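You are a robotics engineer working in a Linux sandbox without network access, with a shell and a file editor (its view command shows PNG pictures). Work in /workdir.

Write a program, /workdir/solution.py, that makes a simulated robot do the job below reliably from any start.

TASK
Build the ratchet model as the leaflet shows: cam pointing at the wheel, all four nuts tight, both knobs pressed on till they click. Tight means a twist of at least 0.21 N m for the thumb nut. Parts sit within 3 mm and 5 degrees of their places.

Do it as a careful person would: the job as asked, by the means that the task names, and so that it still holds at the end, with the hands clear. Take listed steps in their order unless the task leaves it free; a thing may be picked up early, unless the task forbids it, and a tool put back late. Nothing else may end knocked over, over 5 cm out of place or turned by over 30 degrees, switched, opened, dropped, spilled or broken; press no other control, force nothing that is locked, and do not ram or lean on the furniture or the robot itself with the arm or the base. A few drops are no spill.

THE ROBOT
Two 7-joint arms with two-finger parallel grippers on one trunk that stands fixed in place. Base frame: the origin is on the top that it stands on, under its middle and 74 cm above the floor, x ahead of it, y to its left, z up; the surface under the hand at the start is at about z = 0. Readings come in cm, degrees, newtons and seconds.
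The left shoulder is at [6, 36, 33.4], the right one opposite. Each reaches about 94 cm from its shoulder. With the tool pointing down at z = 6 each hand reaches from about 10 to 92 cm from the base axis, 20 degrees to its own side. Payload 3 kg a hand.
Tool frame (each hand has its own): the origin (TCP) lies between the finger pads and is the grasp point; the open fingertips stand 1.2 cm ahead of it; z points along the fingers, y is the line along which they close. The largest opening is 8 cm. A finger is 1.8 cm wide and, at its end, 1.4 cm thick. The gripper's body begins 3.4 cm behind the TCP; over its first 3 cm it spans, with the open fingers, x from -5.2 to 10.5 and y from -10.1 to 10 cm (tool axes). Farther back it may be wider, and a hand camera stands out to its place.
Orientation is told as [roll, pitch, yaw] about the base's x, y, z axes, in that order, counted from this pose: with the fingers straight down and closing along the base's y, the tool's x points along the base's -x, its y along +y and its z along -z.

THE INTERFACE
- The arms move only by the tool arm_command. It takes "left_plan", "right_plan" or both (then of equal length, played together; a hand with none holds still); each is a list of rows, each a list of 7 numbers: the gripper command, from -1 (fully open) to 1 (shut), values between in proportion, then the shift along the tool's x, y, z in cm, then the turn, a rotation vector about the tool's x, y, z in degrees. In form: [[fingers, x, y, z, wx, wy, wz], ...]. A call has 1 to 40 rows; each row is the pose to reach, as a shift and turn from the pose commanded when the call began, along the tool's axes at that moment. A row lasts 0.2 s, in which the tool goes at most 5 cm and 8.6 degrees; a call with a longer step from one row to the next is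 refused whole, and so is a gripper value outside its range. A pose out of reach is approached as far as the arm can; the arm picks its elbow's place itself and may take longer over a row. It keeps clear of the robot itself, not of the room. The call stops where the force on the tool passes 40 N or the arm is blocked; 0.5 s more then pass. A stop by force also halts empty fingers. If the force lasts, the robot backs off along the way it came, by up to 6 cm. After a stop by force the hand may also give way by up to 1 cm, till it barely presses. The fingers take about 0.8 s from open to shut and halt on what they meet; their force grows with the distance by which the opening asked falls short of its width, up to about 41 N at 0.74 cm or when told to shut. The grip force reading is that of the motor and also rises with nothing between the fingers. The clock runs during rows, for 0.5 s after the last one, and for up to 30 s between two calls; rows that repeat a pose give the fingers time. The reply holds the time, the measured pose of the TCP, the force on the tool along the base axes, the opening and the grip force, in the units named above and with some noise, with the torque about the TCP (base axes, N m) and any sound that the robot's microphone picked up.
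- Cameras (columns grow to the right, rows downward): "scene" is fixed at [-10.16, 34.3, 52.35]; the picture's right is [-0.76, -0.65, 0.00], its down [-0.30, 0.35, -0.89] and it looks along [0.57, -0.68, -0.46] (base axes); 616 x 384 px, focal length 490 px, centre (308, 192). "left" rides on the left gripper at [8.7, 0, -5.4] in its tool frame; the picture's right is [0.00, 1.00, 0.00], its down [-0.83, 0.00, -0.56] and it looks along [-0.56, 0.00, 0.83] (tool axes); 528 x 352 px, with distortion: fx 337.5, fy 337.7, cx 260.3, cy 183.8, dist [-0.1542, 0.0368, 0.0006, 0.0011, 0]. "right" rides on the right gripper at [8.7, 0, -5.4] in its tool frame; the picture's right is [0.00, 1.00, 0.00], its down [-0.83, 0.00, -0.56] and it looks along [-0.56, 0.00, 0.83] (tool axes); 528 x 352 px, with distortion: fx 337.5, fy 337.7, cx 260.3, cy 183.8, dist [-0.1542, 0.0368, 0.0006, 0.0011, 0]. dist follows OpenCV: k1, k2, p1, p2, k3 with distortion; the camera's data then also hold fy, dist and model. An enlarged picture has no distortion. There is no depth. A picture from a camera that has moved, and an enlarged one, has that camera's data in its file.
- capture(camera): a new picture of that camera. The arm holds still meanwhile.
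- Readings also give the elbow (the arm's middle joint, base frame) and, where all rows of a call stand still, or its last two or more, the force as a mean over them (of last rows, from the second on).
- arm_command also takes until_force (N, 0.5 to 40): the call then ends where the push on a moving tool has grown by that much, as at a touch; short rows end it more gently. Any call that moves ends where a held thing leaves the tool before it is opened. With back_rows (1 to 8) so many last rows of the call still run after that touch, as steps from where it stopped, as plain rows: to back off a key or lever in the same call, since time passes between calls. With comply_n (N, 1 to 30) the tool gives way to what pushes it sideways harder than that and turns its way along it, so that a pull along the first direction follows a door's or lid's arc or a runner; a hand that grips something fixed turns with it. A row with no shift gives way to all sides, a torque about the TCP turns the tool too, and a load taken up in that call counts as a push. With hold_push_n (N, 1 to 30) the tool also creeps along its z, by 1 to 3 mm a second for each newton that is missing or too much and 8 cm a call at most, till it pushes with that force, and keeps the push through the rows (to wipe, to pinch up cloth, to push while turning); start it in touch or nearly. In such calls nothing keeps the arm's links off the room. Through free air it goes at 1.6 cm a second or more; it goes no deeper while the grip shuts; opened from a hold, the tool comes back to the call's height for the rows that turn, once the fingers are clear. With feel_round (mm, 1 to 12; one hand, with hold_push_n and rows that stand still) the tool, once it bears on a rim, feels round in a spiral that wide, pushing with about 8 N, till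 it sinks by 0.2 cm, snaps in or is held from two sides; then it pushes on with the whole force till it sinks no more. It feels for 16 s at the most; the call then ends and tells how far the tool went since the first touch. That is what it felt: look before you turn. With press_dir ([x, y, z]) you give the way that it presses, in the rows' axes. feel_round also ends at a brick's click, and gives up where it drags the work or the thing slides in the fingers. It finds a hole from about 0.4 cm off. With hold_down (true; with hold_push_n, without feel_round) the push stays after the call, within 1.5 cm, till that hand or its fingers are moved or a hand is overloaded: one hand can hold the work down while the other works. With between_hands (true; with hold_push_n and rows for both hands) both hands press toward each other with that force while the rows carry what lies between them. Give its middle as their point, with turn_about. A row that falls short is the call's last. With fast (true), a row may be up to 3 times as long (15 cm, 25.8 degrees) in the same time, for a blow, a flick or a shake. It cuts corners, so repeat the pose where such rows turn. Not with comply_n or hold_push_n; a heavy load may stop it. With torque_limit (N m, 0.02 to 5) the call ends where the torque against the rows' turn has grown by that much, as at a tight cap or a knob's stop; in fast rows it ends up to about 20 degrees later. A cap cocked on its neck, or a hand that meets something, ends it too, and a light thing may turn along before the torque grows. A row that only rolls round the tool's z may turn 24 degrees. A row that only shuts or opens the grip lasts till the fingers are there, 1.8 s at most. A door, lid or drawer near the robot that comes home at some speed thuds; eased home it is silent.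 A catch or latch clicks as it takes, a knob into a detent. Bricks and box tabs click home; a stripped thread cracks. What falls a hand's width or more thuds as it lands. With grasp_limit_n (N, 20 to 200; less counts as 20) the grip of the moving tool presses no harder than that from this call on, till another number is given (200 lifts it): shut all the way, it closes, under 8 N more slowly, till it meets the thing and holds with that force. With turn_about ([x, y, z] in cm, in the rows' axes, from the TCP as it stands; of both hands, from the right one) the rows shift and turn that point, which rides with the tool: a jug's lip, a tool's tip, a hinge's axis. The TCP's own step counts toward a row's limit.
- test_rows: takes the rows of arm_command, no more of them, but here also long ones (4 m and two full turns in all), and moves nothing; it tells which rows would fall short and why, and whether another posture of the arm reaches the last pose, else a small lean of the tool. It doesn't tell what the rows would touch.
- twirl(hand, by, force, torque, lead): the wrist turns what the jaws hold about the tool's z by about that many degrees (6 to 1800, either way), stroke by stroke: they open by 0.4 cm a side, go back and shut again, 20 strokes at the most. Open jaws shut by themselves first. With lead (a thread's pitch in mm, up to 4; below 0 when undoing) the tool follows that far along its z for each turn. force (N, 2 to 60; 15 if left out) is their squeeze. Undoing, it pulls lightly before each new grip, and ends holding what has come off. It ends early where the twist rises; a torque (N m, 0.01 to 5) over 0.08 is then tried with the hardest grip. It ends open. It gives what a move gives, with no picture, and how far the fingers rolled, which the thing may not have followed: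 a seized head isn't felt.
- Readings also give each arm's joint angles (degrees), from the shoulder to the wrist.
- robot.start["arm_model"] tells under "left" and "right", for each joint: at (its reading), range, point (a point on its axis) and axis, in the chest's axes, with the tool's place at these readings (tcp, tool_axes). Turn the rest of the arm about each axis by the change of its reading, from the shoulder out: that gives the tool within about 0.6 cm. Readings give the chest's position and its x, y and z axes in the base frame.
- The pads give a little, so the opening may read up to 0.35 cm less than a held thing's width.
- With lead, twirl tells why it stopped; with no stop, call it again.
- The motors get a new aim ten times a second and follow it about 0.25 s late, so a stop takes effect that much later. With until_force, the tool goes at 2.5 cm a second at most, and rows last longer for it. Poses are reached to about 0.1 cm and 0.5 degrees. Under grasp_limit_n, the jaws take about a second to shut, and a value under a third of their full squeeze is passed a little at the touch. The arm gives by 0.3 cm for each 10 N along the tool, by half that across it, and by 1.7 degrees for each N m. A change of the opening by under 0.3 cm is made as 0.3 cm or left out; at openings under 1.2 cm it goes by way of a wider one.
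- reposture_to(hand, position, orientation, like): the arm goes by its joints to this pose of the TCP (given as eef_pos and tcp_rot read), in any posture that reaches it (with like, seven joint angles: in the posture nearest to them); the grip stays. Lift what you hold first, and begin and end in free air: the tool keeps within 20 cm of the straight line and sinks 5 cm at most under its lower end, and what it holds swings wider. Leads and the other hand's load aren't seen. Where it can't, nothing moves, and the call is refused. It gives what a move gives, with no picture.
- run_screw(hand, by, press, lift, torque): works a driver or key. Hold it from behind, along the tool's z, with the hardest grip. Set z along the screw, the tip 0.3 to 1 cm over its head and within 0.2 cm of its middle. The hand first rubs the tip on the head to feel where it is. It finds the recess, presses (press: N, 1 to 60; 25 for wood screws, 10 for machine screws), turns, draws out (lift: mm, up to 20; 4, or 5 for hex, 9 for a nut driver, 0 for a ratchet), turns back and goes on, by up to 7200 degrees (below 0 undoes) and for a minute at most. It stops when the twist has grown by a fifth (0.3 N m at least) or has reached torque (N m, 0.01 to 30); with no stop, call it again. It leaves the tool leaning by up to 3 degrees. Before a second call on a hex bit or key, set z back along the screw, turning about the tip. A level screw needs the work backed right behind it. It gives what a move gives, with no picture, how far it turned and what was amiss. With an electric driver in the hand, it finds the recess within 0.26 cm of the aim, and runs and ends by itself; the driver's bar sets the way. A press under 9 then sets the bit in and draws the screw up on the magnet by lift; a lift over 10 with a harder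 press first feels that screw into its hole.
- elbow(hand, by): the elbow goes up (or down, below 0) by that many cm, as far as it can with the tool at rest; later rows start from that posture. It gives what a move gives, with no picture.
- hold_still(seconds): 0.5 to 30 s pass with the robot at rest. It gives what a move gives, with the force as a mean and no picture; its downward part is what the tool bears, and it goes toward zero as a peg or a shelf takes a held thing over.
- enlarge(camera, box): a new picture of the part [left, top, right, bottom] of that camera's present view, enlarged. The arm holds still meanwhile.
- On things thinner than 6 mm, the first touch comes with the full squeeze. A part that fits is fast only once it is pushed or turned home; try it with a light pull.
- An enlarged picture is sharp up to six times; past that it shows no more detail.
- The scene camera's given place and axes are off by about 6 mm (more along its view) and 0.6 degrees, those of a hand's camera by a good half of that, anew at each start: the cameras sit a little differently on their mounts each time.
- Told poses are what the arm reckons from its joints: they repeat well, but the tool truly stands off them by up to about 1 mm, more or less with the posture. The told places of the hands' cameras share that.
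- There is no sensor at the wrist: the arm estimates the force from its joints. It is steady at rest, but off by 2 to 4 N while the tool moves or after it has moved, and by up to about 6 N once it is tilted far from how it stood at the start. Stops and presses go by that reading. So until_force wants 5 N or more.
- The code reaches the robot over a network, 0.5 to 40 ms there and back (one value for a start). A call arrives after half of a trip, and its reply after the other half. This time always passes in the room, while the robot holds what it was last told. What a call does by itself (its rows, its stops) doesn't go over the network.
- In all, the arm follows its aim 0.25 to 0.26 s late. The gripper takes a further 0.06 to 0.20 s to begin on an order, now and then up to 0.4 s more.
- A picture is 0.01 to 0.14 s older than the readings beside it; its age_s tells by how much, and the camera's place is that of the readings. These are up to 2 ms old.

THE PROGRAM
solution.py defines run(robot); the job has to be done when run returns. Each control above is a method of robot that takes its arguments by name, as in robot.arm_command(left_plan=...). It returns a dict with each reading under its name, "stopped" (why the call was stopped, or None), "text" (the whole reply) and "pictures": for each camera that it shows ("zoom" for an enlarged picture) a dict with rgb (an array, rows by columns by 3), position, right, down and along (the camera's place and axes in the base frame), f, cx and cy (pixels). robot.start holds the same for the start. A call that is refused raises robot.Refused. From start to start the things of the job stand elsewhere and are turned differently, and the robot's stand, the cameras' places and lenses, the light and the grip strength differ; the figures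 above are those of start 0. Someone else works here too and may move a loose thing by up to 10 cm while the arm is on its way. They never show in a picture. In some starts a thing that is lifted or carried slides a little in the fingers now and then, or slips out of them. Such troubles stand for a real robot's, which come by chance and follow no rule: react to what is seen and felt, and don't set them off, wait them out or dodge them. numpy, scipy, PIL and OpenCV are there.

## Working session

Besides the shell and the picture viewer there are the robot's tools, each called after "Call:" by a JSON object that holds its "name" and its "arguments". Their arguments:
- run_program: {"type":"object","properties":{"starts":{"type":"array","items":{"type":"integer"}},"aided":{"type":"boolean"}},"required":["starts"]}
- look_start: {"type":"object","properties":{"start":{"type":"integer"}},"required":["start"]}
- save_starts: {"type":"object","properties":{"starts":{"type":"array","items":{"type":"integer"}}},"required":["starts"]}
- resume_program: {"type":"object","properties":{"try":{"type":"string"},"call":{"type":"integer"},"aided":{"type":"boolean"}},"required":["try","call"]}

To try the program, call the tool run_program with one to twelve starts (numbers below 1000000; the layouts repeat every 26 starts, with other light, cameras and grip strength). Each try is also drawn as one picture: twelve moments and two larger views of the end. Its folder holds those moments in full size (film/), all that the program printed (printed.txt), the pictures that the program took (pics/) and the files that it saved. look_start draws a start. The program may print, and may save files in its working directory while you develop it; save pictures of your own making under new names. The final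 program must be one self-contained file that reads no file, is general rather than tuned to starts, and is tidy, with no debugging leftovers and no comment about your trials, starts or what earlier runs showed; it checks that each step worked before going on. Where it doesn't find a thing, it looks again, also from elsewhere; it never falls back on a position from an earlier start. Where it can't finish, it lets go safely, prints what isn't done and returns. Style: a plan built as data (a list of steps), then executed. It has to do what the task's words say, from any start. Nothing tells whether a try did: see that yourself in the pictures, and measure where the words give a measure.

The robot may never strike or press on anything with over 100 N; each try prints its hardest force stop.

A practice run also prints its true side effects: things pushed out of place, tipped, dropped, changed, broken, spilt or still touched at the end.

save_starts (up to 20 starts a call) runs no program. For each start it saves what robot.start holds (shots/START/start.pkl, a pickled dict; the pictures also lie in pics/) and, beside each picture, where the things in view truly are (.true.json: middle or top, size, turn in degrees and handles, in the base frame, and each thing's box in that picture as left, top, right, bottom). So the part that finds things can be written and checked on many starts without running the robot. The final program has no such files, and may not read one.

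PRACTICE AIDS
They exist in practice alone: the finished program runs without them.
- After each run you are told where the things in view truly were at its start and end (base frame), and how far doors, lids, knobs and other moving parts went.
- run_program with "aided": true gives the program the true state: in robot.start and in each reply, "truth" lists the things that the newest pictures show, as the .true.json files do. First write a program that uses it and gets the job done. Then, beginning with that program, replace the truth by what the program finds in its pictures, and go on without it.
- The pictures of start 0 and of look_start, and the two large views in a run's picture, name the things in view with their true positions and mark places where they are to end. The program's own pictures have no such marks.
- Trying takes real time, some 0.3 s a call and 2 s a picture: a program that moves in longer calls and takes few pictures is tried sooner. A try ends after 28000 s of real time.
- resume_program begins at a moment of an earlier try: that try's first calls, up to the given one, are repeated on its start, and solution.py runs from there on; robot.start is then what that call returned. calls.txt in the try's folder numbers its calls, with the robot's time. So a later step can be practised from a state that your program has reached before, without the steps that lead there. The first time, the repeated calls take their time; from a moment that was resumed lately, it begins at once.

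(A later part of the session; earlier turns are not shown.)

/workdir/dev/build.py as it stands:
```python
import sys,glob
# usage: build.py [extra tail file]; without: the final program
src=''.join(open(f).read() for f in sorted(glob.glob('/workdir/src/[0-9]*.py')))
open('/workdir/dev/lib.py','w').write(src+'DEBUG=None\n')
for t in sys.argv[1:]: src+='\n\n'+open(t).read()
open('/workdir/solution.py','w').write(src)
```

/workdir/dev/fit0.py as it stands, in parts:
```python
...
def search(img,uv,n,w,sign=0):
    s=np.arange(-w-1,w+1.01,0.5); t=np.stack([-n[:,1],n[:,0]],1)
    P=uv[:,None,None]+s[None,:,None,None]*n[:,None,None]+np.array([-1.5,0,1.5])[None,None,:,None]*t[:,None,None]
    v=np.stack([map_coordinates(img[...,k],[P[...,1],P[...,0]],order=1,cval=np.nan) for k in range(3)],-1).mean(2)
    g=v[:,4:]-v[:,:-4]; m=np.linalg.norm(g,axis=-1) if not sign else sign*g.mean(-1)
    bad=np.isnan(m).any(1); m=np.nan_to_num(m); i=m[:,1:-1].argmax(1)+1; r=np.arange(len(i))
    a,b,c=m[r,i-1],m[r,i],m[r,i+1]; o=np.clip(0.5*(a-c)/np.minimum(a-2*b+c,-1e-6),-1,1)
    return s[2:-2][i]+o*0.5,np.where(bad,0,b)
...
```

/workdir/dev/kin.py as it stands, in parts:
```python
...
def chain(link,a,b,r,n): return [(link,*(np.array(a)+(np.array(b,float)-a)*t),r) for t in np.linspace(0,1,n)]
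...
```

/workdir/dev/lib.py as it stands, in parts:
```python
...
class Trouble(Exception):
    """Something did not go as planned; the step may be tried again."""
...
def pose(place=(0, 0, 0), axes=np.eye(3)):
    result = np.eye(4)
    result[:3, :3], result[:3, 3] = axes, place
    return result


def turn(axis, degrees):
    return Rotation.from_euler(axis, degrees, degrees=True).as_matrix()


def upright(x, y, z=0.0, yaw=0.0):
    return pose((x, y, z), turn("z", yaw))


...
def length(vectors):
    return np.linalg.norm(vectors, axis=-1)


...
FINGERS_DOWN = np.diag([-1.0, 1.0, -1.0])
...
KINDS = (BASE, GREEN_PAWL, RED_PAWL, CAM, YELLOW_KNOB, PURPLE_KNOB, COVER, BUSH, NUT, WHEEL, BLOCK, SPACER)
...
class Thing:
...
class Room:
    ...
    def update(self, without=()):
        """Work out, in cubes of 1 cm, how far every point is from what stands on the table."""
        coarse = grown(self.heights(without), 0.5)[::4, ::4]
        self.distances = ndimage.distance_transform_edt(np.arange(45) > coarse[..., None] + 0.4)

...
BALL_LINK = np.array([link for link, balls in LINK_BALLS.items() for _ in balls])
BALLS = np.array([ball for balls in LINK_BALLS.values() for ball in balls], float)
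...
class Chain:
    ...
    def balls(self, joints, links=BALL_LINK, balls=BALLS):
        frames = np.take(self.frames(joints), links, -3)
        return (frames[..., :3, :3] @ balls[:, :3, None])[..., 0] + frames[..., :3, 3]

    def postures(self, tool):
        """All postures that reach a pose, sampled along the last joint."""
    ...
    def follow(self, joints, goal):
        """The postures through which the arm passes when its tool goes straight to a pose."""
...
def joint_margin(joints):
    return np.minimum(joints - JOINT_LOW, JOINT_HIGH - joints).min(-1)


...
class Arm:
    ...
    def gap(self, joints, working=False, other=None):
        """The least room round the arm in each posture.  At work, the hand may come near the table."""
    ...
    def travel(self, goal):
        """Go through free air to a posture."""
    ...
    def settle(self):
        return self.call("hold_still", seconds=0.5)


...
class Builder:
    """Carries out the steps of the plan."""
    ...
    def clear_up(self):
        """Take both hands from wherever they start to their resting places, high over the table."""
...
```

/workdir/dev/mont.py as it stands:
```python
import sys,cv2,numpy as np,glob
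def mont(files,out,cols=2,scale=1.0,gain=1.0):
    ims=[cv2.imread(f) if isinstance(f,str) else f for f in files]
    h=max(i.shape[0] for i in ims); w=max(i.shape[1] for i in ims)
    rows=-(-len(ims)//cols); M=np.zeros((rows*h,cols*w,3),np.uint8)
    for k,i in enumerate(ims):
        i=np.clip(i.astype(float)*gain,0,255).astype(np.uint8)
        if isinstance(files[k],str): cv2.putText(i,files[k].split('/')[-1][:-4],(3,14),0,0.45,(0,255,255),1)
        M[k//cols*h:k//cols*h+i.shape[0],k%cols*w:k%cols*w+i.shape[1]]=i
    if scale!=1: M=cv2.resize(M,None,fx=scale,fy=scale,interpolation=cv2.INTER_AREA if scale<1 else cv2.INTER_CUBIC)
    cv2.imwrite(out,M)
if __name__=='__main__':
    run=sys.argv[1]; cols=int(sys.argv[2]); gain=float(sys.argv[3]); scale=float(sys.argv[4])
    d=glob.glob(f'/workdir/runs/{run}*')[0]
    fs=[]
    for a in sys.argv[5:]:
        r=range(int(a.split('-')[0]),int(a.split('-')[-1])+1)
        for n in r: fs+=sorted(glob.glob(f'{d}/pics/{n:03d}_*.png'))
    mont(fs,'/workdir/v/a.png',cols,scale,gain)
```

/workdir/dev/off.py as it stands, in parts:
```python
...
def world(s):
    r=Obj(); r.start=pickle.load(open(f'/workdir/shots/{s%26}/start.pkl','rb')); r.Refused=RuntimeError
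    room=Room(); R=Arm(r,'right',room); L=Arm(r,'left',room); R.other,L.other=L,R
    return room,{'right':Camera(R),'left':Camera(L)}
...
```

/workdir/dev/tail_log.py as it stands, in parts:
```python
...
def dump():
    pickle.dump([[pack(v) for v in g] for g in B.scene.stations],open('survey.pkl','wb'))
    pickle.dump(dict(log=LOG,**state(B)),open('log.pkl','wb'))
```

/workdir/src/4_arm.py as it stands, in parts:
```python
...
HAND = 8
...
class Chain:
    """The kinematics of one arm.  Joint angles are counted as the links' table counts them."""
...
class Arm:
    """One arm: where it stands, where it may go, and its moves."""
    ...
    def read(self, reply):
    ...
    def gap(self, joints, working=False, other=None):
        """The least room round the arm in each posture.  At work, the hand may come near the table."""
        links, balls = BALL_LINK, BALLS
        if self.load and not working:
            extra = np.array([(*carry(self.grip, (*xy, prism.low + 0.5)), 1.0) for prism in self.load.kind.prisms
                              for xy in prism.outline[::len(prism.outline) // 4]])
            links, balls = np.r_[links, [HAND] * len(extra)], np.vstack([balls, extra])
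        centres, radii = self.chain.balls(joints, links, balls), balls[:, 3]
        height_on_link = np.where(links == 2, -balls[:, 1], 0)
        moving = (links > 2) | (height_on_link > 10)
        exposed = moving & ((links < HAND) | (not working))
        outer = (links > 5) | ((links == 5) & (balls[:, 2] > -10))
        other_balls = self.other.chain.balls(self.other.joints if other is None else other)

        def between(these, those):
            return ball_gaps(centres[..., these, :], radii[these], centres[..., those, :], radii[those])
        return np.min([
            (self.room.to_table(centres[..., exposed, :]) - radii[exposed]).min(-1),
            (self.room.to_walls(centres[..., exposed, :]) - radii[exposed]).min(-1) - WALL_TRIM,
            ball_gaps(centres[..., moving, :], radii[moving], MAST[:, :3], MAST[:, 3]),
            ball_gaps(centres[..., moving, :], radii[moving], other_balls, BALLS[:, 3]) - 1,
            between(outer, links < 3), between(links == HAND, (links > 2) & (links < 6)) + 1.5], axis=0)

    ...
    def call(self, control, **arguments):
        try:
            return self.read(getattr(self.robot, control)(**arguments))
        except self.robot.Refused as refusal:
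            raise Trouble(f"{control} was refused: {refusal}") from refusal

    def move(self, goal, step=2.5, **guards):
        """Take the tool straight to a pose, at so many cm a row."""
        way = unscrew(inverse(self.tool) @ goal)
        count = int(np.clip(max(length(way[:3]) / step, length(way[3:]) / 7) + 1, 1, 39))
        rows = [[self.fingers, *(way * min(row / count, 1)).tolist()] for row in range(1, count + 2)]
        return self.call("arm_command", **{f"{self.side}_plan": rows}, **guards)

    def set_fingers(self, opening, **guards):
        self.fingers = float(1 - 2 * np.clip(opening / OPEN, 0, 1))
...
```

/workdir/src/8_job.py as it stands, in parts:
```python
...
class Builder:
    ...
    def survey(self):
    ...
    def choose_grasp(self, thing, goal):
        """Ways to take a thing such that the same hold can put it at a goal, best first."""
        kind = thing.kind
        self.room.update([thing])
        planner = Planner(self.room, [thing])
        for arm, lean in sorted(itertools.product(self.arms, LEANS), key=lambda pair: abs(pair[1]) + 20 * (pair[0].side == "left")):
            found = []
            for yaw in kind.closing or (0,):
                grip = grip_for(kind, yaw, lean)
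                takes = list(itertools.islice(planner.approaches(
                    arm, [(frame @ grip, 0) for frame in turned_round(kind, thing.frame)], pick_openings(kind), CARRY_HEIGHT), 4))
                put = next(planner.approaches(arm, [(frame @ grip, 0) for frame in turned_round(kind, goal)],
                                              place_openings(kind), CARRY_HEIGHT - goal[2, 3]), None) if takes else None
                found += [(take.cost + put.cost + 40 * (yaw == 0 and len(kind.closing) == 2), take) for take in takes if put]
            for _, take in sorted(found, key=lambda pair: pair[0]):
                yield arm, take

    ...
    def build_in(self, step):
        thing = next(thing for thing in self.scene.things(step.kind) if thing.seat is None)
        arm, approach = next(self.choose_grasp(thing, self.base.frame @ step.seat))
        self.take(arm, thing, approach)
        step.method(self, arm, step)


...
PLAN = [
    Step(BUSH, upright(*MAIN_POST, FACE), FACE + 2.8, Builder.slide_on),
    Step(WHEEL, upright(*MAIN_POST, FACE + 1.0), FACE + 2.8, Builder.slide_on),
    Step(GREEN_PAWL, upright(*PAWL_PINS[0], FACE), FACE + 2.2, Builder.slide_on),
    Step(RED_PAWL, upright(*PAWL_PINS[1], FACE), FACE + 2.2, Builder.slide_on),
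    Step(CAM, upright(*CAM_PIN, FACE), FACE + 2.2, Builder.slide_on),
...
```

View /workdir/v/scenes_a.png

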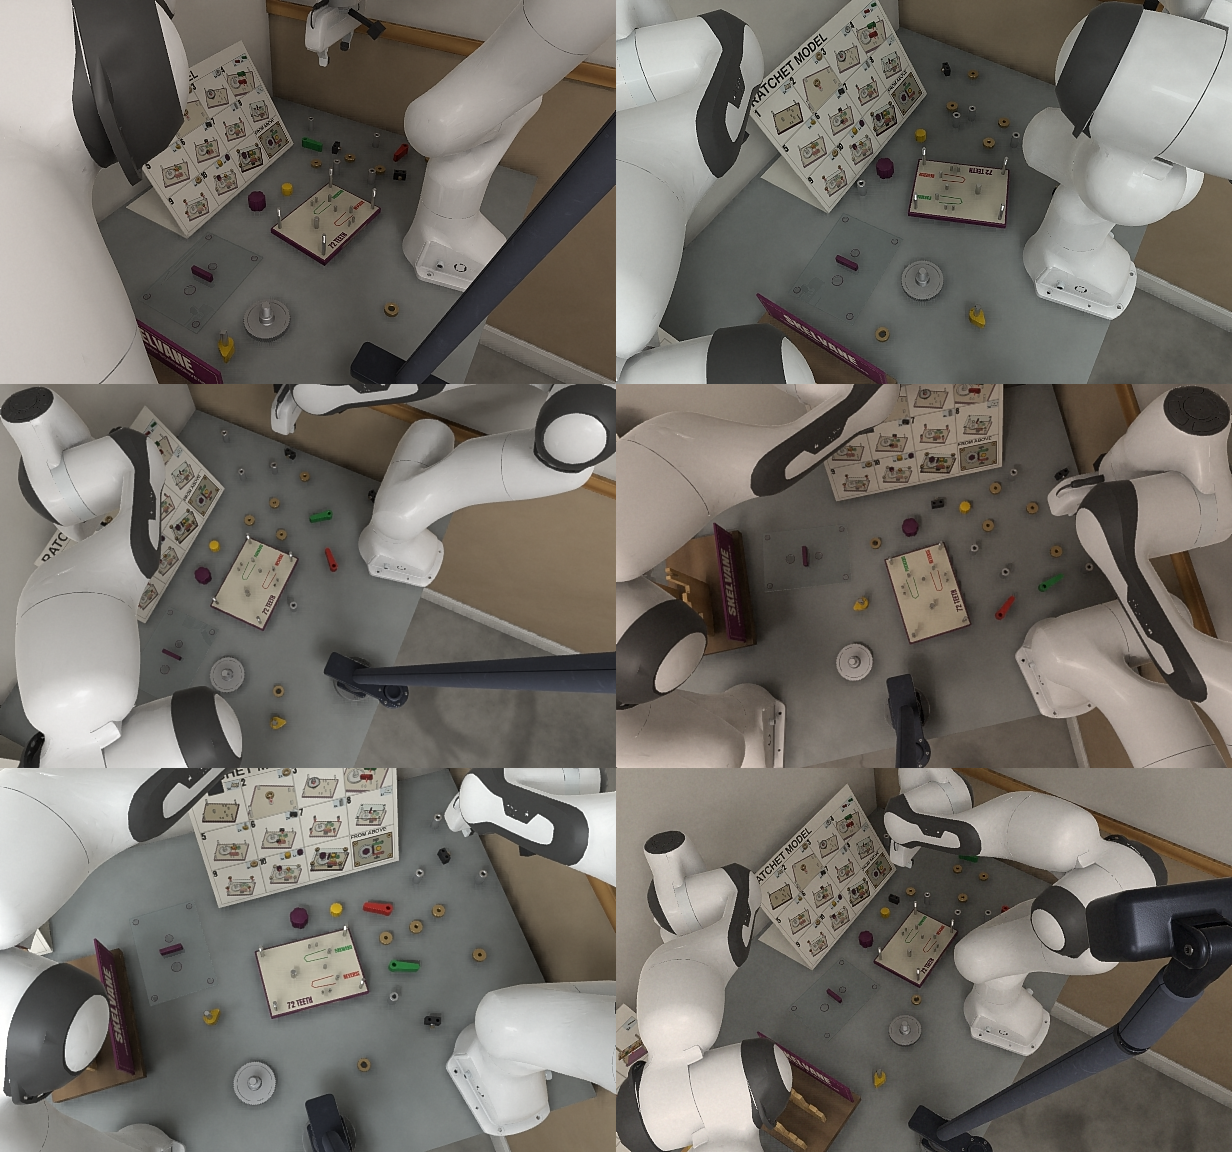

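```bash
cd /workdir; cat > dev/tail_p.py <<'E'
import pickle,re,time
def run(robot):
    B=Builder(robot); B.clear_up(); arm=B.arms[0]
    B.room.fixtures[:]=0; B.room.fixtures[:, :]=8; B.room.walls=[(np.array([0,1.]),-75.),(np.array([-1.,0]),-70.)]; B.room.fixtures[200:]=28; B.room.update()
    rng=np.random.default_rng(1); out=[]; t=time.time()
    for i in range(60):
        az=rng.uniform(-20,65); r=rng.uniform(20,33); lean=rng.choice([0,0,12,24,36,-12]); yaw=rng.uniform(0,360)
        p=np.array([6+r*np.cos(np.radians(az)),-36+r*np.sin(np.radians(az)),rng.uniform(14,22)])
        tool=upright(*p,yaw)@pose(axes=turn('y',lean)@FINGERS_DOWN)
        q=arm.chain.postures(tool)
        if not len(q): continue
        g=arm.gap(q); q=q[(g>3)&(joint_margin(q)>8)]
        if not len(q): continue
        q=q[rng.integers(len(q))]
        try: arm.travel(q); arm.settle()
        except Trouble as e: print(i,'travel',str(e)[:150]); out.append(('refused',q)); continue
        for k in range(4):
            a=np.radians(az+rng.uniform(-30,30)); d=np.array([-np.cos(a),-np.sin(a),0])*rng.uniform(0,1)**.5+np.array([0,0,rng.uniform(-1,.3)]); d/=length(d)
            rows=[[-1,*(arm.tool[:3,:3].T@d*.5*(j+1)).tolist(),0,0,0] for j in range(40)]
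            txt=robot.test_rows(right_plan=rows)['text']
            out.append((arm.joints.copy(),d,txt[:600]))
    pickle.dump(out,open('self.pkl','wb')); print(len(out),time.time()-t)
E
python3 dev/build.py dev/tail_p.py
```

```text
(no output)
```

Call:
{"name": "run_program", "arguments": {"starts": [0]}}

```text
start 0: the program ran to its end; ended at 44 s after 34 calls; force stops 0; side effects: none; picture: runs/015_start0/film.png
truly, at the start (base frame, cm): ratchet model base middle [33.4, -42.2, 3.7], turned -89.0 degrees; wide bronze bush middle [19.8, -37.3, 0.5], turned -49.0 degrees; toothed ratchet wheel middle [27.8, -16.1, 2.5], turned 102.0 degrees; green model pawl middle [27.2, -77.3, 1.1], turned 55.0 degrees; red model pawl middle [33.8, -71.2, 1.1], turned -111.0 degrees; yellow selector cam middle [12.8, -13.1, 2.9], turned -138.0 degrees; black spring block middle [55.3, -72.3, 1.1], turned 177.0 degrees; black spring block middle [47.4, -42.3, 1.1], turned 41.0 degrees; cover spacer middle [22.4, -54.4, 1.9], turned 57.0 degrees; cover spacer middle [63.8, -71.9, 1.9], turned -97.0 degrees; cover spacer middle [11.2, -66.9, 1.9], turned 141.0 degrees; cover spacer middle [22.0, -73.1, 1.9], turned 87.0 degrees; clear model cover middle [42.5, -17.0, 1.2], turned -90.0 degrees; thumb nut middle [29.7, -57.6, 0.8], turned 49.0 degrees; thumb nut middle [42.6, -64.1, 0.8], turned -23.0 degrees; thumb nut middle [33.8, -63.1, 0.8], turned -111.0 degrees
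truly, at the end (base frame, cm): ratchet model base middle [33.4, -42.2, 3.7], turned -89.0 degrees; wide bronze bush middle [19.8, -37.3, 0.5], turned -49.0 degrees; toothed ratchet wheel middle [27.8, -16.1, 2.5], turned 102.0 degrees; green model pawl middle [27.2, -77.3, 1.1], turned 55.0 degrees; red model pawl middle [33.8, -71.2, 1.1], turned -111.0 degrees; yellow selector cam middle [12.8, -13.1, 2.9], turned -138.0 degrees; black spring block middle [47.4, -42.3, 1.1], turned 41.0 degrees; cover spacer middle [22.4, -54.4, 1.9], turned 57.0 degrees; clear model cover middle [42.5, -17.0, 1.2], turned -90.0 degrees; thumb nut middle [29.7, -57.6, 0.8], turned 49.0 degrees; thumb nut middle [42.6, -64.1, 0.8], turned -23.0 degrees; thumb nut middle [33.8, -63.1, 0.8], turned -111.0 degrees; thumb nut middle [43.2, -78.5, 0.8], turned -104.0 degrees; big purple knob middle [47.3, -33.8, 1.6], turned -83.0 degrees; display sign middle [35.0, 3.0, 6.0], turned 0.0 degrees; stepped display side middle [31.0, 10.0, 10.1], turned -90.0 degrees
16 10.307013750076294
```

```bash
cd /workdir; cat > dev/t.py <<'E'
import sys; sys.path.insert(0,'/workdir/dev')
from off import *
room,cams=world(0); arm=cams['right'].arm
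def pairs(q):
    c=arm.chain.balls(q); r=BALLS[:,3]
    d=length(c[:,None]-c[None])-r[:,None]-r[None]
    out=[]
    for a in range(0,5):
        for b in range(max(a+3,5),9):
            out.append((round(float(d[BALL_LINK==a][:,BALL_LINK==b].min()),1),a,b))
    return sorted(out)[:4]
if __name__=='__main__':
    q=np.array([28.1, 2.5, 24.9, 161.9, 161.0, -26.5, -200.8])*arm.chain.signs+arm.chain.zeros
    print(q,pairs(q))
    for o in pickle.load(open(sys.argv[1],'rb')):
        if isinstance(o[0],str): print(o, pairs(o[1])); continue
        q,d,txt=o
        m=re.search(r'\(row (\d+): ([^;)]*)',txt)
        if m:
            n=int(m.group(1)); p=q
            path=arm.chain.follow(q,pose(d*.5*(n-.5))@arm.chain.tool(q))
            print(n,m.group(2)[:40], None if path is None else (path[-1].round(0),pairs(path[-1])))
        else: print(txt[:80])
E
python3 dev/t.py runs/015_start0/self.pkl
```

```text
[  28.1    2.5   24.9 -161.9  161.   206.5 -155.8] [(3.4, 1, 8), (5.3, 0, 8), (7.9, 2, 6), (8.8, 1, 7)]
16 the arm would meet the robot's body None
17 joint 4, 5 at its end (1 is at the shoul None
16 the arm would meet the robot's body None
21 the arm would meet the robot's body None
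20 the arm would meet the robot's body (array([ 100.,  -46.,  -46., -170.,  150.,  210.,   25.]), [(-0.4, 2, 6), (1.1, 2, 7), (2.3, 1, 7), (3.3, 1, 8)])
17 the arm would meet the robot's body (array([ 107.,  -38.,  -74., -167.,  137.,  201.,   16.]), [(1.0, 2, 6), (2.8, 1, 7), (3.2, 2, 7), (3.9, 1, 8)])
32 the arm would meet the robot's body None
16 the arm would meet the robot's body (array([ 114.,  -33.,  -77., -167.,  137.,  195.,   18.]), [(1.0, 2, 6), (3.8, 1, 7), (4.6, 2, 7), (5.1, 1, 8)])
13 the arm would meet the robot's body None
12 the arm would meet the robot's body None
13 joint 4, 5 at its end (1 is at the shoul None
13 the arm would meet the robot's body None
13 the arm would meet the robot's body (array([ -20.,  -13.,   61., -165., -154.,  192., -131.]), [(0.9, 2, 6), (5.7, 2, 7), (6.8, 1, 8), (7.0, 2, 5)])
14 the arm would meet the robot's body (array([ -18.,  -12.,   55., -165., -156.,  192., -133.]), [(0.9, 2, 6), (5.8, 2, 7), (6.0, 1, 8), (6.7, 0, 8)])
14 the arm would meet the robot's body (array([ -13.,  -16.,   60., -166., -149.,  194., -128.]), [(0.6, 2, 6), (5.1, 2, 7), (6.4, 2, 5), (7.1, 1, 8)])
36 joint 3, 5 at its end (1 is at the shoul None
```

```bash
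cd /workdir; cat > dev/t2.py <<'E'
from t import *
room.fixtures[:]=0; room.walls=[(np.array([0,1.]),-75.),(np.array([-1.,0]),-70.)]; room.update()
arm.other.joints=arm.other.rest
for z in (2,14):
  for r in (14,17,20,23,26,29,32):
    for lean in (0,12,24,36,48):
        best=[]
        for yaw in range(0,360,30):
            tool=upright(6+r,-36,z,yaw)@pose(axes=turn('y',lean)@FINGERS_DOWN)
            q=arm.chain.postures(tool)
            if not len(q): continue
            q=q[joint_margin(q)>2]
            for x in q[::3]:
                best.append((pairs(x)[0],yaw,x.round(0),round(float(arm.gap(x,working=True)),1)))
        n=[b for b in best if abs(b[2][4])<90]; f=[b for b in best if abs(b[2][4])>=90]
        k=lambda b:b[0][0]
        print(z,r,lean,'N',(lambda b:(b[0],b[1],b[3]))(max(n,key=k)) if n else None,'F',(lambda b:(b[0],b[1],b[3]))(max(f,key=k)) if f else None)
E
cd dev; python3 t2.py
```

```text
2 14 0 N None F ((2.3, 0, 8), 150, 2.3)
2 14 12 N None F ((-0.0, 0, 8), 60, -0.0)
2 14 24 N None F ((1.1, 0, 8), 30, 1.1)
2 14 36 N ((2.7, 0, 8), 30, -2.8) F ((1.1, 0, 8), 60, 1.1)
2 14 48 N ((4.3, 0, 8), 0, -1.9) F ((-2.2, 0, 8), 90, -2.2)
2 17 0 N None F ((4.7, 0, 8), 150, 4.7)
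2 17 12 N None F ((2.9, 1, 6), 150, 2.9)
2 17 24 N ((3.9, 0, 8), 30, 3.9) F ((3.9, 0, 8), 30, 3.9)
2 17 36 N ((5.6, 0, 8), 30, -3.7) F ((3.9, 0, 8), 60, 3.9)
2 17 48 N ((7.3, 0, 8), 0, 0.0) F ((0.2, 0, 8), 90, 0.2)
2 20 0 N None F ((7.3, 0, 8), 150, 7.3)
2 20 12 N ((5.5, 0, 8), 330, 5.5) F ((5.8, 1, 6), 150, 5.8)
2 20 24 N ((6.9, 0, 8), 30, 6.2) F ((6.9, 0, 8), 30, 6.9)
2 20 36 N ((8.6, 0, 8), 30, -3.5) F ((6.5, 0, 8), 300, 6.5)
2 20 48 N ((10.3, 0, 8), 0, 2.5) F ((2.8, 0, 8), 90, 2.8)
2 23 0 N ((6.4, 2, 5), 30, 6.4) F ((10.2, 0, 8), 180, 7.6)
2 23 12 N ((7.5, 2, 5), 30, 7.1) F ((8.5, 1, 6), 150, 7.1)
2 23 24 N ((8.9, 0, 8), 0, 6.1) F ((8.5, 0, 8), 60, 8.3)
2 23 36 N ((10.9, 2, 5), 0, 2.8) F ((5.5, 0, 8), 90, 5.5)
2 23 48 N ((12.4, 2, 5), 0, 6.5) F ((5.6, 0, 8), 90, 4.7)
2 26 0 N ((8.5, 2, 5), 30, 7.1) F ((11.6, 2, 5), 150, 7.1)
2 26 12 N ((8.8, 2, 5), 0, 7.2) F ((11.2, 0, 8), 30, 9.2)
2 26 24 N ((10.2, 2, 5), 0, 7.2) F ((11.3, 0, 8), 60, 8.2)
2 26 36 N ((11.9, 2, 5), 0, 4.6) F ((10.3, 2, 5), 300, 7.2)
2 26 48 N ((13.3, 2, 5), 0, 6.2) F ((8.4, 0, 8), 270, 6.5)
2 29 0 N ((8.9, 2, 5), 0, 7.1) F ((12.6, 2, 5), 150, 7.8)
2 29 12 N ((9.5, 2, 5), 0, 7.2) F ((14.0, 0, 8), 330, 8.3)
2 29 24 N ((11.2, 2, 5), 0, 7.2) F ((11.2, 0, 8), 90, 8.1)
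2 29 36 N ((12.7, 2, 5), 0, 7.2) F ((11.3, 0, 8), 90, 8.1)
2 29 48 N ((14.2, 2, 5), 0, 5.8) F ((10.4, 2, 5), 270, 6.5)
2 32 0 N ((9.7, 2, 5), 0, 7.1) F ((13.6, 2, 5), 30, 8.8)
2 32 12 N ((10.7, 2, 5), 0, 7.2) F ((14.9, 2, 5), 30, 9.0)
2 32 24 N ((12.1, 2, 5), 0, 7.2) F ((14.1, 0, 8), 90, 7.0)
2 32 36 N ((13.6, 2, 5), 0, 7.2) F ((14.2, 0, 8), 90, 7.0)
2 32 48 N ((15.0, 2, 5), 0, 6.5) F ((12.3, 0, 8), 120, 4.7)
14 14 0 N None F None
14 14 12 N None F ((-1.0, 2, 6), 300, -1.0)
14 14 24 N None F ((-1.6, 1, 8), 270, -1.6)
14 14 36 N ((2.2, 2, 8), 0, -3.3) F None
14 14 48 N ((5.1, 1, 8), 30, 5.1) F ((-4.0, 1, 8), 120, -4.0)
14 17 0 N None F ((2.0, 2, 6), 30, 2.0)
14 17 12 N None F ((1.4, 1, 8), 240, 1.4)
14 17 24 N None F ((0.7, 2, 6), 90, 0.7)
14 17 36 N ((5.6, 2, 5), 0, 5.7) F ((-2.4, 2, 6), 120, -2.4)
14 17 48 N ((8.1, 1, 8), 0, 7.1) F ((-1.2, 1, 8), 120, -1.2)
14 20 0 N None F ((3.5, 2, 6), 30, 3.5)
14 20 12 N None F ((5.2, 2, 6), 150, 5.2)
14 20 24 N ((5.5, 2, 5), 30, -2.9) F ((2.0, 1, 8), 90, 2.0)
14 20 36 N ((7.7, 2, 5), 0, 7.1) F ((0.0, 2, 6), 120, 0.0)
14 20 48 N ((9.3, 2, 5), 0, 7.1) F ((1.7, 1, 8), 120, 1.7)
14 23 0 N None F ((5.0, 2, 6), 30, 5.0)
14 23 12 N ((4.9, 2, 5), 0, -3.4) F ((8.1, 2, 6), 150, 7.5)
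14 23 24 N ((8.1, 2, 5), 30, -3.5) F ((3.5, 2, 7), 240, 3.5)
14 23 36 N ((8.9, 2, 5), 0, 7.1) F ((2.7, 2, 6), 120, 2.7)
14 23 48 N ((10.4, 2, 5), 0, 7.1) F ((4.2, 2, 6), 120, 4.2)
14 26 0 N None F ((8.1, 2, 6), 30, 8.1)
14 26 12 N ((8.0, 2, 5), 0, -0.8) F ((9.7, 2, 5), 210, 7.1)
14 26 24 N ((9.4, 2, 5), 30, -1.6) F ((5.2, 2, 6), 180, 5.2)
14 26 36 N ((10.7, 2, 8), 30, -0.0) F ((6.1, 2, 6), 120, 6.1)
14 26 48 N ((11.7, 2, 8), 30, 1.3) F ((6.4, 2, 6), 120, 6.4)
14 29 0 N ((6.0, 2, 5), 30, 0.8) F ((12.1, 2, 5), 30, 8.8)
14 29 12 N ((9.2, 2, 5), 0, 2.0) F ((11.4, 2, 5), 120, 7.0)
14 29 24 N ((10.9, 2, 5), 0, 5.3) F ((9.4, 2, 5), 240, 8.6)
14 29 36 N ((12.1, 2, 8), 0, 7.1) F ((9.0, 2, 6), 120, 8.2)
14 29 48 N ((13.7, 2, 5), 0, 7.1) F ((9.0, 2, 6), 120, 8.5)
14 32 0 N ((8.5, 2, 5), 0, 1.9) F None
14 32 12 N ((10.3, 2, 5), 0, 4.5) F ((12.4, 2, 5), 120, 7.5)
14 32 24 N ((11.8, 2, 5), 0, 7.2) F ((11.7, 2, 5), 120, 7.1)
14 32 36 N ((13.3, 2, 5), 0, 7.1) F ((10.3, 2, 6), 120, 7.1)
14 32 48 N ((14.7, 2, 5), 0, 6.8) F ((10.8, 2, 5), 120, 8.1)
```

```bash
cd /workdir; cat > dev/tail_p.py <<'E'
import pickle,re,time
def run(robot):
    B=Builder(robot); B.clear_up(); arm=B.arms[0]
    B.room.fixtures[:, :]=6; B.room.walls=[(np.array([0,1.]),-75.),(np.array([-1.,0]),-70.)]; B.room.fixtures[200:]=28; B.room.update()
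    rng=np.random.default_rng(1); out=[]; t=time.time(); n=0
    for i in range(600):
        az=rng.uniform(-40,65); r=rng.uniform(20,30); lean=rng.choice([0,0,12,24,36,48,-12]); yaw=rng.uniform(0,360) if i%2 else az+rng.uniform(-40,40)
        p=np.array([6+r*np.cos(np.radians(az)),-36+r*np.sin(np.radians(az)),rng.uniform(11,14)])
        tool=upright(*p,yaw)@pose(axes=turn('y',lean)@FINGERS_DOWN)
        q=arm.chain.postures(tool)
        if not len(q): continue
        g=arm.gap(q); q=q[(g>2.6)&(joint_margin(q)>5)]
        if not len(q): continue
        q=q[np.argmax(joint_margin(q)+rng.normal(0,2,len(q)))]
        try: arm.travel(q); arm.settle()
        except Trouble as e: print(i,'travel',str(e)[:150]); out.append(('refused',q)); continue
        for k in range(4):
            a=np.radians(az+rng.uniform(-20,20)); d=np.array([-np.cos(a),-np.sin(a),0])*rng.uniform(.4,1)+np.array([0,0,rng.uniform(-1,-.4)]); d/=length(d)
            rows=[[-1,*(arm.tool[:3,:3].T@d*.5*(j+1)).tolist(),0,0,0] for j in range(40)]
            txt=robot.test_rows(right_plan=rows)['text']
            out.append((arm.joints.copy(),d,txt[:600]))
        n+=1
        if n>40: break
    pickle.dump(out,open('self.pkl','wb')); print(len(out),time.time()-t)
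E
python3 dev/build.py dev/tail_p.py
```

```text
(no output)
```

Call:
{"name": "run_program", "arguments": {"starts": [0]}}

```text
start 0: the program ran to its end; ended at 467 s after 372 calls; force stops 0; side effects: none; picture: runs/016_start0/film.png
truly, at the start (base frame, cm): ratchet model base middle [33.4, -42.2, 3.7], turned -89.0 degrees; wide bronze bush middle [19.8, -37.3, 0.5], turned -49.0 degrees; toothed ratchet wheel middle [27.8, -16.1, 2.5], turned 102.0 degrees; green model pawl middle [27.2, -77.3, 1.1], turned 55.0 degrees; red model pawl middle [33.8, -71.2, 1.1], turned -111.0 degrees; yellow selector cam middle [12.8, -13.1, 2.9], turned -138.0 degrees; black spring block middle [55.3, -72.3, 1.1], turned 177.0 degrees; black spring block middle [47.4, -42.3, 1.1], turned 41.0 degrees; cover spacer middle [22.4, -54.4, 1.9], turned 57.0 degrees; cover spacer middle [63.8, -71.9, 1.9], turned -97.0 degrees; cover spacer middle [11.2, -66.9, 1.9], turned 141.0 degrees; cover spacer middle [22.0, -73.1, 1.9], turned 87.0 degrees; clear model cover middle [42.5, -17.0, 1.2], turned -90.0 degrees; thumb nut middle [29.7, -57.6, 0.8], turned 49.0 degrees; thumb nut middle [42.6, -64.1, 0.8], turned -23.0 degrees; thumb nut middle [33.8, -63.1, 0.8], turned -111.0 degrees
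truly, at the end (base frame, cm): ratchet model base middle [33.4, -42.2, 3.7], turned -89.0 degrees; wide bronze bush middle [19.8, -37.3, 0.5], turned -49.0 degrees; toothed ratchet wheel middle [27.8, -16.1, 2.5], turned 102.0 degrees; green model pawl middle [27.2, -77.3, 1.1], turned 55.0 degrees; yellow selector cam middle [12.8, -13.1, 2.9], turned -138.0 degrees; black spring block middle [47.4, -42.3, 1.1], turned 41.0 degrees; cover spacer middle [22.4, -54.4, 1.9], turned 57.0 degrees; clear model cover middle [42.5, -17.0, 1.2], turned -90.0 degrees; thumb nut middle [29.7, -57.6, 0.8], turned 49.0 degrees; big purple knob middle [47.3, -33.8, 1.6], turned -83.0 degrees; small yellow knob middle [47.5, -49.5, 1.1], turned -71.0 degrees; display sign middle [28.9, 6.4, 6.0], turned -25.0 degrees; stepped display side middle [28.3, 14.3, 10.1], turned -115.0 degrees; slotted panel rest middle [31.8, 12.7, 1.3], turned -115.0 degrees; stepped display side middle [31.1, 20.7, 10.1], turned -115.0 degrees
4 travel reposture_to was refused: it found no way there; nothing moved
94 travel reposture_to was refused: it found no way there; nothing moved
125 travel reposture_to was refused: it found no way there; nothing moved
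138 travel reposture_to was refused: it found no way there; nothing moved
168 174.7777760028839
```

```bash
cd /workdir; python3 dev/t.py runs/016_start0/self.pkl | grep -v "None$" | sed -e 's/array//; s/the arm would meet the robot.s//; s/  */ /g; s/\.,/,/g' | cut -c1-125 | awk 'NR%2' | head -70
```

```text
[ 28.1 2.5 24.9 -161.9 161. 206.5 -155.8] [(3.4, 1, 8), (5.3, 0, 8), (7.9, 2, 6), (8.8, 1, 7)]
30 body (([-144, -19, -151, -168, -76, 137, 56.]), [(2.2, 2, 5), (2.3, 1, 5), (3.0, 0, 8), (7.6, 1, 8)])
7 body (([ 150, -11, -79, -165, 145, 200, -111.]), [(1.1, 2, 6), (3.1, 1, 8), (4.6, 2, 7), (4.7, 0, 8)])
9 body (([ -72, -9, 56, -166, -159, 200, -153.]), [(0.9, 2, 6), (1.0, 1, 8), (3.3, 0, 8), (3.6, 2, 7)])
4 body (([ 128, 23, -87, -161, -152, 205, 126.]), [(3.2, 1, 8), (3.5, 2, 6), (5.2, 0, 8), (5.7, 2, 7)])
4 body (([ 128, 23, -86, -160, -151, 205, 127.]), [(3.5, 1, 8), (3.7, 2, 6), (5.3, 0, 8), (5.9, 2, 7)])
6 body (([-120, 9, 97, -164, 153, 199, -73.]), [(1.2, 2, 6), (3.7, 1, 8), (4.7, 2, 7), (5.0, 0, 8)])
5 body (([-131, 10, 108, -164, 152, 201, -72.]), [(1.2, 2, 6), (3.6, 1, 8), (4.1, 2, 7), (5.3, 0, 8)])
7 body (([ -16, -21, 100, -163, 153, 178, 128.]), [(1.0, 2, 6), (7.9, 2, 5), (8.5, 2, 7), (11.5, 1, 6)])
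5 body (([ -11, -19, 94, -163, 151, 180, 127.]), [(1.2, 2, 6), (7.8, 2, 5), (8.3, 2, 7), (11.9, 1, 6)])
2 body (([ 37, -13, -23, -169, 157, 192, -115.]), [(2.2, 2, 6), (2.6, 1, 8), (4.1, 0, 8), (4.7, 1, 6)])
3 body (([ 36, -14, -22, -170, 157, 192, -115.]), [(1.7, 2, 6), (2.1, 1, 8), (3.6, 0, 8), (4.2, 1, 6)])
7 body (([ 80, 10, -125, -166, -157, 201, 40.]), [(0.8, 2, 6), (3.4, 2, 7), (4.5, 1, 7), (4.6, 1, 6)])
6 body (([ 77, 9, -123, -165, -160, 202, 41.]), [(1.3, 2, 6), (3.8, 2, 7), (5.1, 1, 7), (5.2, 1, 6)])
every row is in reach
every row is in reach
every row is in reach
5 body (([ -22, 10, 89, -164, 145, 199, -74.]), [(1.8, 2, 6), (3.1, 1, 8), (4.2, 0, 8), (5.6, 2, 7)])
4 body (([ -29, 11, 95, -164, 146, 200, -76.]), [(1.7, 2, 6), (3.1, 1, 8), (4.4, 0, 8), (5.1, 2, 7)])
16 body (([ 55, 3, -62, -169, 144, 177, -93.]), [(-0.6, 2, 6), (3.4, 1, 6), (3.8, 0, 8), (5.1, 1, 8)])
16 body (([ 46, 2, -53, -167, 152, 179, -101.]), [(-0.1, 2, 6), (3.5, 1, 6), (3.6, 0, 8), (4.7, 1, 8)])
2 body (([ -97, 12, 151, -169, 149, 191, -105.]), [(1.7, 2, 6), (3.4, 1, 8), (4.5, 0, 8), (6.2, 2, 7)])
2 body (([ -96, 12, 150, -169, 149, 191, -105.]), [(1.7, 2, 6), (3.5, 1, 8), (4.5, 0, 8), (6.3, 2, 7)])
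15 body (([ -80, -5, 150, -166, 138, 194, 2.]), [(3.9, 1, 8), (3.9, 2, 6), (4.7, 0, 8), (5.6, 1, 7)])
21 body (([ -78, -19, 147, -162, 151, 184, -9.]), [(3.6, 0, 8), (4.7, 2, 6), (4.8, 1, 7), (4.9, 1, 8)])
7 body (([-101, 13, 147, -170, 151, 191, -115.]), [(0.8, 2, 6), (3.3, 1, 8), (4.2, 0, 8), (5.7, 2, 7)])
7 body (([-101, 14, 145, -170, 149, 191, -117.]), [(0.3, 2, 6), (3.3, 1, 8), (4.3, 0, 8), (5.2, 2, 7)])
9 body (([ -25, -10, 25, -172, 153, 192, -51.]), [(3.1, 1, 8), (3.4, 2, 6), (4.1, 0, 8), (4.1, 1, 7)])
('refused', ([-118.45, 9.7 , 158.33, -167.43, 155.72, 190.51, -108. ])) [(3.0, 2, 6), (3.5, 1, 8), (4.5, 0, 8), (7.5, 2, 7)]
17 body (([ 82, 18, -3, -159, 145, 194, 32.]), [(3.8, 0, 8), (5.0, 1, 8), (6.1, 1, 7), (7.3, 0, 7)])
18 body (([ 84, 19, -5, -159, 144, 192, 33.]), [(3.7, 0, 8), (5.2, 1, 8), (6.0, 1, 7), (7.0, 0, 7)])
7 body (([ 62, 10, -82, -165, -144, 197, -161.]), [(1.8, 2, 6), (3.4, 1, 8), (4.1, 0, 8), (4.1, 2, 5)])
7 body (([ 66, 10, -85, -165, -144, 197, -159.]), [(1.5, 2, 6), (3.4, 1, 8), (4.1, 0, 8), (4.1, 2, 5)])
8 body (([ 18, -8, -29, -169, 146, 187, -101.]), [(1.6, 2, 6), (3.8, 1, 8), (4.1, 0, 8), (4.8, 1, 6)])
8 body (([ 18, -9, -28, -170, 145, 188, -100.]), [(1.5, 2, 6), (3.6, 1, 8), (4.1, 0, 8), (4.7, 1, 6)])
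10 body (([ 125, 15, -96, -163, -153, 192, -111.]), [(1.0, 2, 6), (5.1, 1, 7), (5.7, 1, 6), (5.8, 2, 7)])
```

View /workdir/runs/016_start0/film.png

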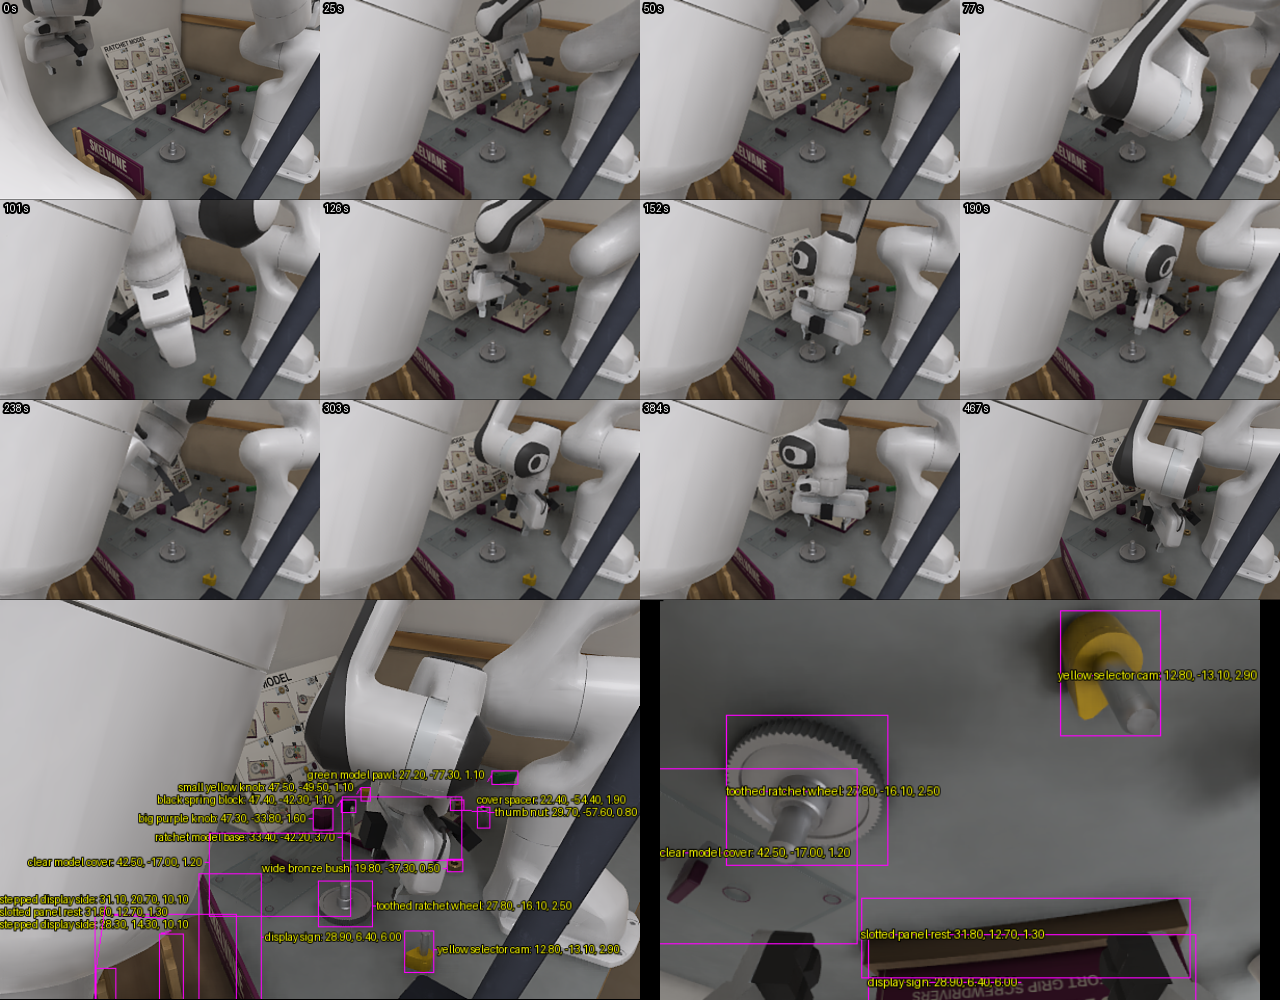

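```bash
cd /workdir; python3 - <<'E'
import re
p='src/4_arm.py'; s=open(p).read()
s=s.replace("""            between(outer, links < 3), between(links == HAND, (links > 2) & (links < 6)) + 1.5], axis=0)""",
"""            between(outer, links < 3) - 1.6, between(links == HAND, links < 3) - 3.6,
            between(links == HAND, (links > 2) & (links < 6)) + 1.5], axis=0)""")
s=s.replace("""        return self.call("arm_command", **{f"{self.side}_plan": rows}, **guards)

    def set""","""        reply = self.call("arm_command", **{f"{self.side}_plan": rows}, **guards)
        if "out of reach" in reply["text"]:
            raise Trouble(f"the {self.side} hand fell short")
        return reply

    def set""")
open(p,'w').write(s)
p='src/8_job.py'; s=open(p).read()
s=s.replace("40 * (yaw == 0 and len(kind.closing) == 2)","40 * (yaw == 180 and len(kind.closing) == 2)")
s=s.replace("""key=lambda pair: abs(pair[1]) + 20 * (pair[0].side == "left")""","""key=lambda pair: abs(pair[1]) + 6 * (pair[0].side == "left")""")
open(p,'w').write(s)
E
cat > dev/tail_log.py <<'E'
import pickle,time,traceback,glob,copy
np.set_printoptions(suppress=True,precision=2,linewidth=150)
def pack(v):
    return dict(png=cv2.imencode('.jpg',v.rgb,[1,96])[1],tool=v.tool,opening=v.opening,joints=v.joints,other=v.other_joints,focal=v.focal,middle=v.middle,side=v.camera.arm.side,mount=v.camera.mount.copy(),tint=v.camera.tint)
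LOG=[]; B=None; CK=[]; CLOCK=[0]
def DEBUG(tag,views,kind,frame,matches):
    LOG.append(dict(tag=tag,clock=CLOCK[0],views=[pack(v) for v in (views[:1] if tag=='identify' else views)],kind=kind.name,frame=frame,things=[(t.kind.name,t.frame) for t in B.room.things],matches=[(m.kind.name,m.frame,m.support,m.shown,m.score) for m in matches if m]))
_read=Arm.read
def _r(self,reply):
    CLOCK[0]=reply['clock']; return _read(self,reply)
Arm.read=_r
def state(B):
    return dict(things=[(t.kind.name,t.frame,t.support,t.seat) for t in B.room.things],walls=list(B.room.walls),fixtures=B.room.fixtures,cams=[(a.camera.mount,a.camera.tint,a.camera.calibrated) for a in B.arms],
      data=[{k:v for k,v in a.camera.data.items() if k!='rgb'} for a in B.arms],joints=B.arms[0].joints.copy(),fingers=[a.fingers for a in B.arms],clock=CLOCK[0])
def checkpoint(i):
    B.arms[0].settle(); CK.append(dict(step=i,**state(B))); print('== step',i,PLAN[i].kind.name if i<len(PLAN) else '','clock',CLOCK[0])
def restore(robot):
    for f in sorted(glob.glob('/workdir/runs/*/ckpt.pkl'))[::-1]:
        for c in pickle.load(open(f,'rb')):
            j=np.array(robot.start['right_joint angles'])*Chain('right').signs+Chain('right').zeros
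            if abs(c['clock']-robot.start['clock'])<0.45 and np.abs(c['joints']-j).max()<.5:
                robot.start['pictures']={s:dict(d,rgb=np.zeros((352,528,3),'u1')) for s,d in zip(('right','left'),c['data'])}
                B=Builder(robot); KN={k.name:k for k in KINDS}
                B.room.things=[Thing(KN[n],f,s,seat) for n,f,s,seat in c['things']]; B.room.walls=c['walls']; B.room.fixtures=c['fixtures']
                for a,cam,fi in zip(B.arms,c['cams'],c['fingers']): a.camera.mount,a.camera.tint,a.camera.calibrated=cam; a.fingers=fi
                B.room.update(); return B,c['step']
    raise SystemExit('no checkpoint')
def dump():
    if B.scene.stations: pickle.dump([[pack(v) for v in g] for g in B.scene.stations],open('survey.pkl','wb'))
    pickle.dump(dict(log=LOG,**state(B)),open('log.pkl','wb')); pickle.dump(CK,open('ckpt.pkl','wb'))
E
cat > dev/tail_a.py <<'E'
LAST=12
def run(robot):
    global B
    t=time.time(); first=0
    if robot.start['clock']>0: B,first=restore(robot)
    else: B=Builder(robot)
    try:
        if robot.start['clock']==0: B.survey(); print('%.0fs'%(time.time()-t))
        for i in range(first,LAST):
            checkpoint(i); B.build_in(PLAN[i])
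        checkpoint(LAST)
    except Exception: print(traceback.format_exc()[-500:])
    print('%.0fs'%(time.time()-t)); dump()
E
cat > dev/ck.py <<'E'
import sys,re,glob
d=sorted(glob.glob('/workdir/runs/%s*'%sys.argv[1]))[-1]
calls=[l.split() for l in open(d+'/calls.txt')]
for m in re.finditer(r'== step (\d+) (.*) clock ([\d.]+)',open(d+'/printed.txt').read()):
    c=min((c for c in calls if c[3].startswith('hold_still')),key=lambda c:abs(float(c[1])-float(m[3])))
    print(m[1],m[2],'call',c[0],end='; ')
E
python3 dev/build.py dev/tail_log.py dev/tail_a.py
```

```text
(no output)
```

Call:
{"name": "run_program", "arguments": {"starts": [7]}}

```text
start 7: the program ran to its end; ended at 114 s after 129 calls; force stops 0; side effects: none; picture: runs/017_start7/film.png
truly, at the start (base frame, cm): ratchet model base middle [30.5, -10.0, 3.7], turned -91.0 degrees; wide bronze bush middle [20.0, -26.0, 0.5], turned 1.0 degrees; toothed ratchet wheel middle [18.9, 9.6, 2.5], turned -116.0 degrees; green model pawl middle [32.1, -34.5, 1.1], turned -17.0 degrees; red model pawl middle [49.4, -37.2, 1.1], turned -95.0 degrees; yellow selector cam middle [27.6, 26.4, 2.9], turned -44.0 degrees; black spring block middle [17.6, -3.6, 1.1], turned -136.0 degrees; black spring block middle [11.6, -15.3, 1.1], turned 71.0 degrees; cover spacer middle [39.8, -40.1, 1.9], turned -46.0 degrees; cover spacer middle [42.2, -20.1, 1.9], turned -131.0 degrees; cover spacer middle [43.3, -9.1, 1.9], turned -157.0 degrees; cover spacer middle [26.8, -25.6, 1.9], turned -16.0 degrees; clear model cover middle [43.0, 14.5, 1.2], turned -94.0 degrees; thumb nut middle [43.9, -30.0, 0.8], turned -27.0 degrees; thumb nut middle [24.8, -34.6, 0.8], turned -146.0 degrees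; thumb nut middle [36.3, -27.6, 0.8], turned 66.0 degrees
truly, at the end (base frame, cm): ratchet model base middle [30.5, -10.0, 3.7], turned -91.0 degrees; wide bronze bush middle [20.0, -26.0, 0.5], turned 1.0 degrees; toothed ratchet wheel middle [18.9, 9.6, 2.5], turned -116.0 degrees; green model pawl middle [32.1, -34.5, 1.1], turned -17.0 degrees; red model pawl middle [49.4, -37.2, 1.1], turned -95.0 degrees; yellow selector cam middle [27.6, 26.4, 2.9], turned -44.0 degrees; black spring block middle [17.6, -3.6, 1.1], turned -136.0 degrees; black spring block middle [11.6, -15.3, 1.1], turned 71.0 degrees; cover spacer middle [39.8, -40.1, 1.9], turned -46.0 degrees; cover spacer middle [42.2, -20.1, 1.9], turned -131.0 degrees; cover spacer middle [43.3, -9.1, 1.9], turned -157.0 degrees; cover spacer middle [26.8, -25.6, 1.9], turned -16.0 degrees; clear model cover middle [43.0, 14.5, 1.2], turned -94.0 degrees; thumb nut middle [43.9, -30.0, 0.8], turned -27.0 degrees; thumb nut middle [24.8, -34.6, 0.8], turned -146.0 degrees; thumb nut middle [36.3, -27.6, 0.8], turned 66.0 degrees
missing [] [ 0.13 -0.09  0.08 -0.28 -0.62  0.51]
45s
== step 0 bush clock 73.7
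^^^^^^^
  File "solution.py", line 1194, in take
    arm.travel(approach.hover)
    ~~~~~~~~~~^^^^^^^^^^^^^^^^
  File "solution.py", line 507, in travel
    reply = self.call("reposture_to", hand=self.side, position=tool[:3, 3].tolist(),
                      orientation=angles.tolist(), like=like.tolist())
  File "solution.py", line 530, in call
    raise Trouble(f"{control} was refused: {refusal}") from refusal
<run_path>.Trouble: reposture_to was refused: it found no way there; nothing moved

59s
```

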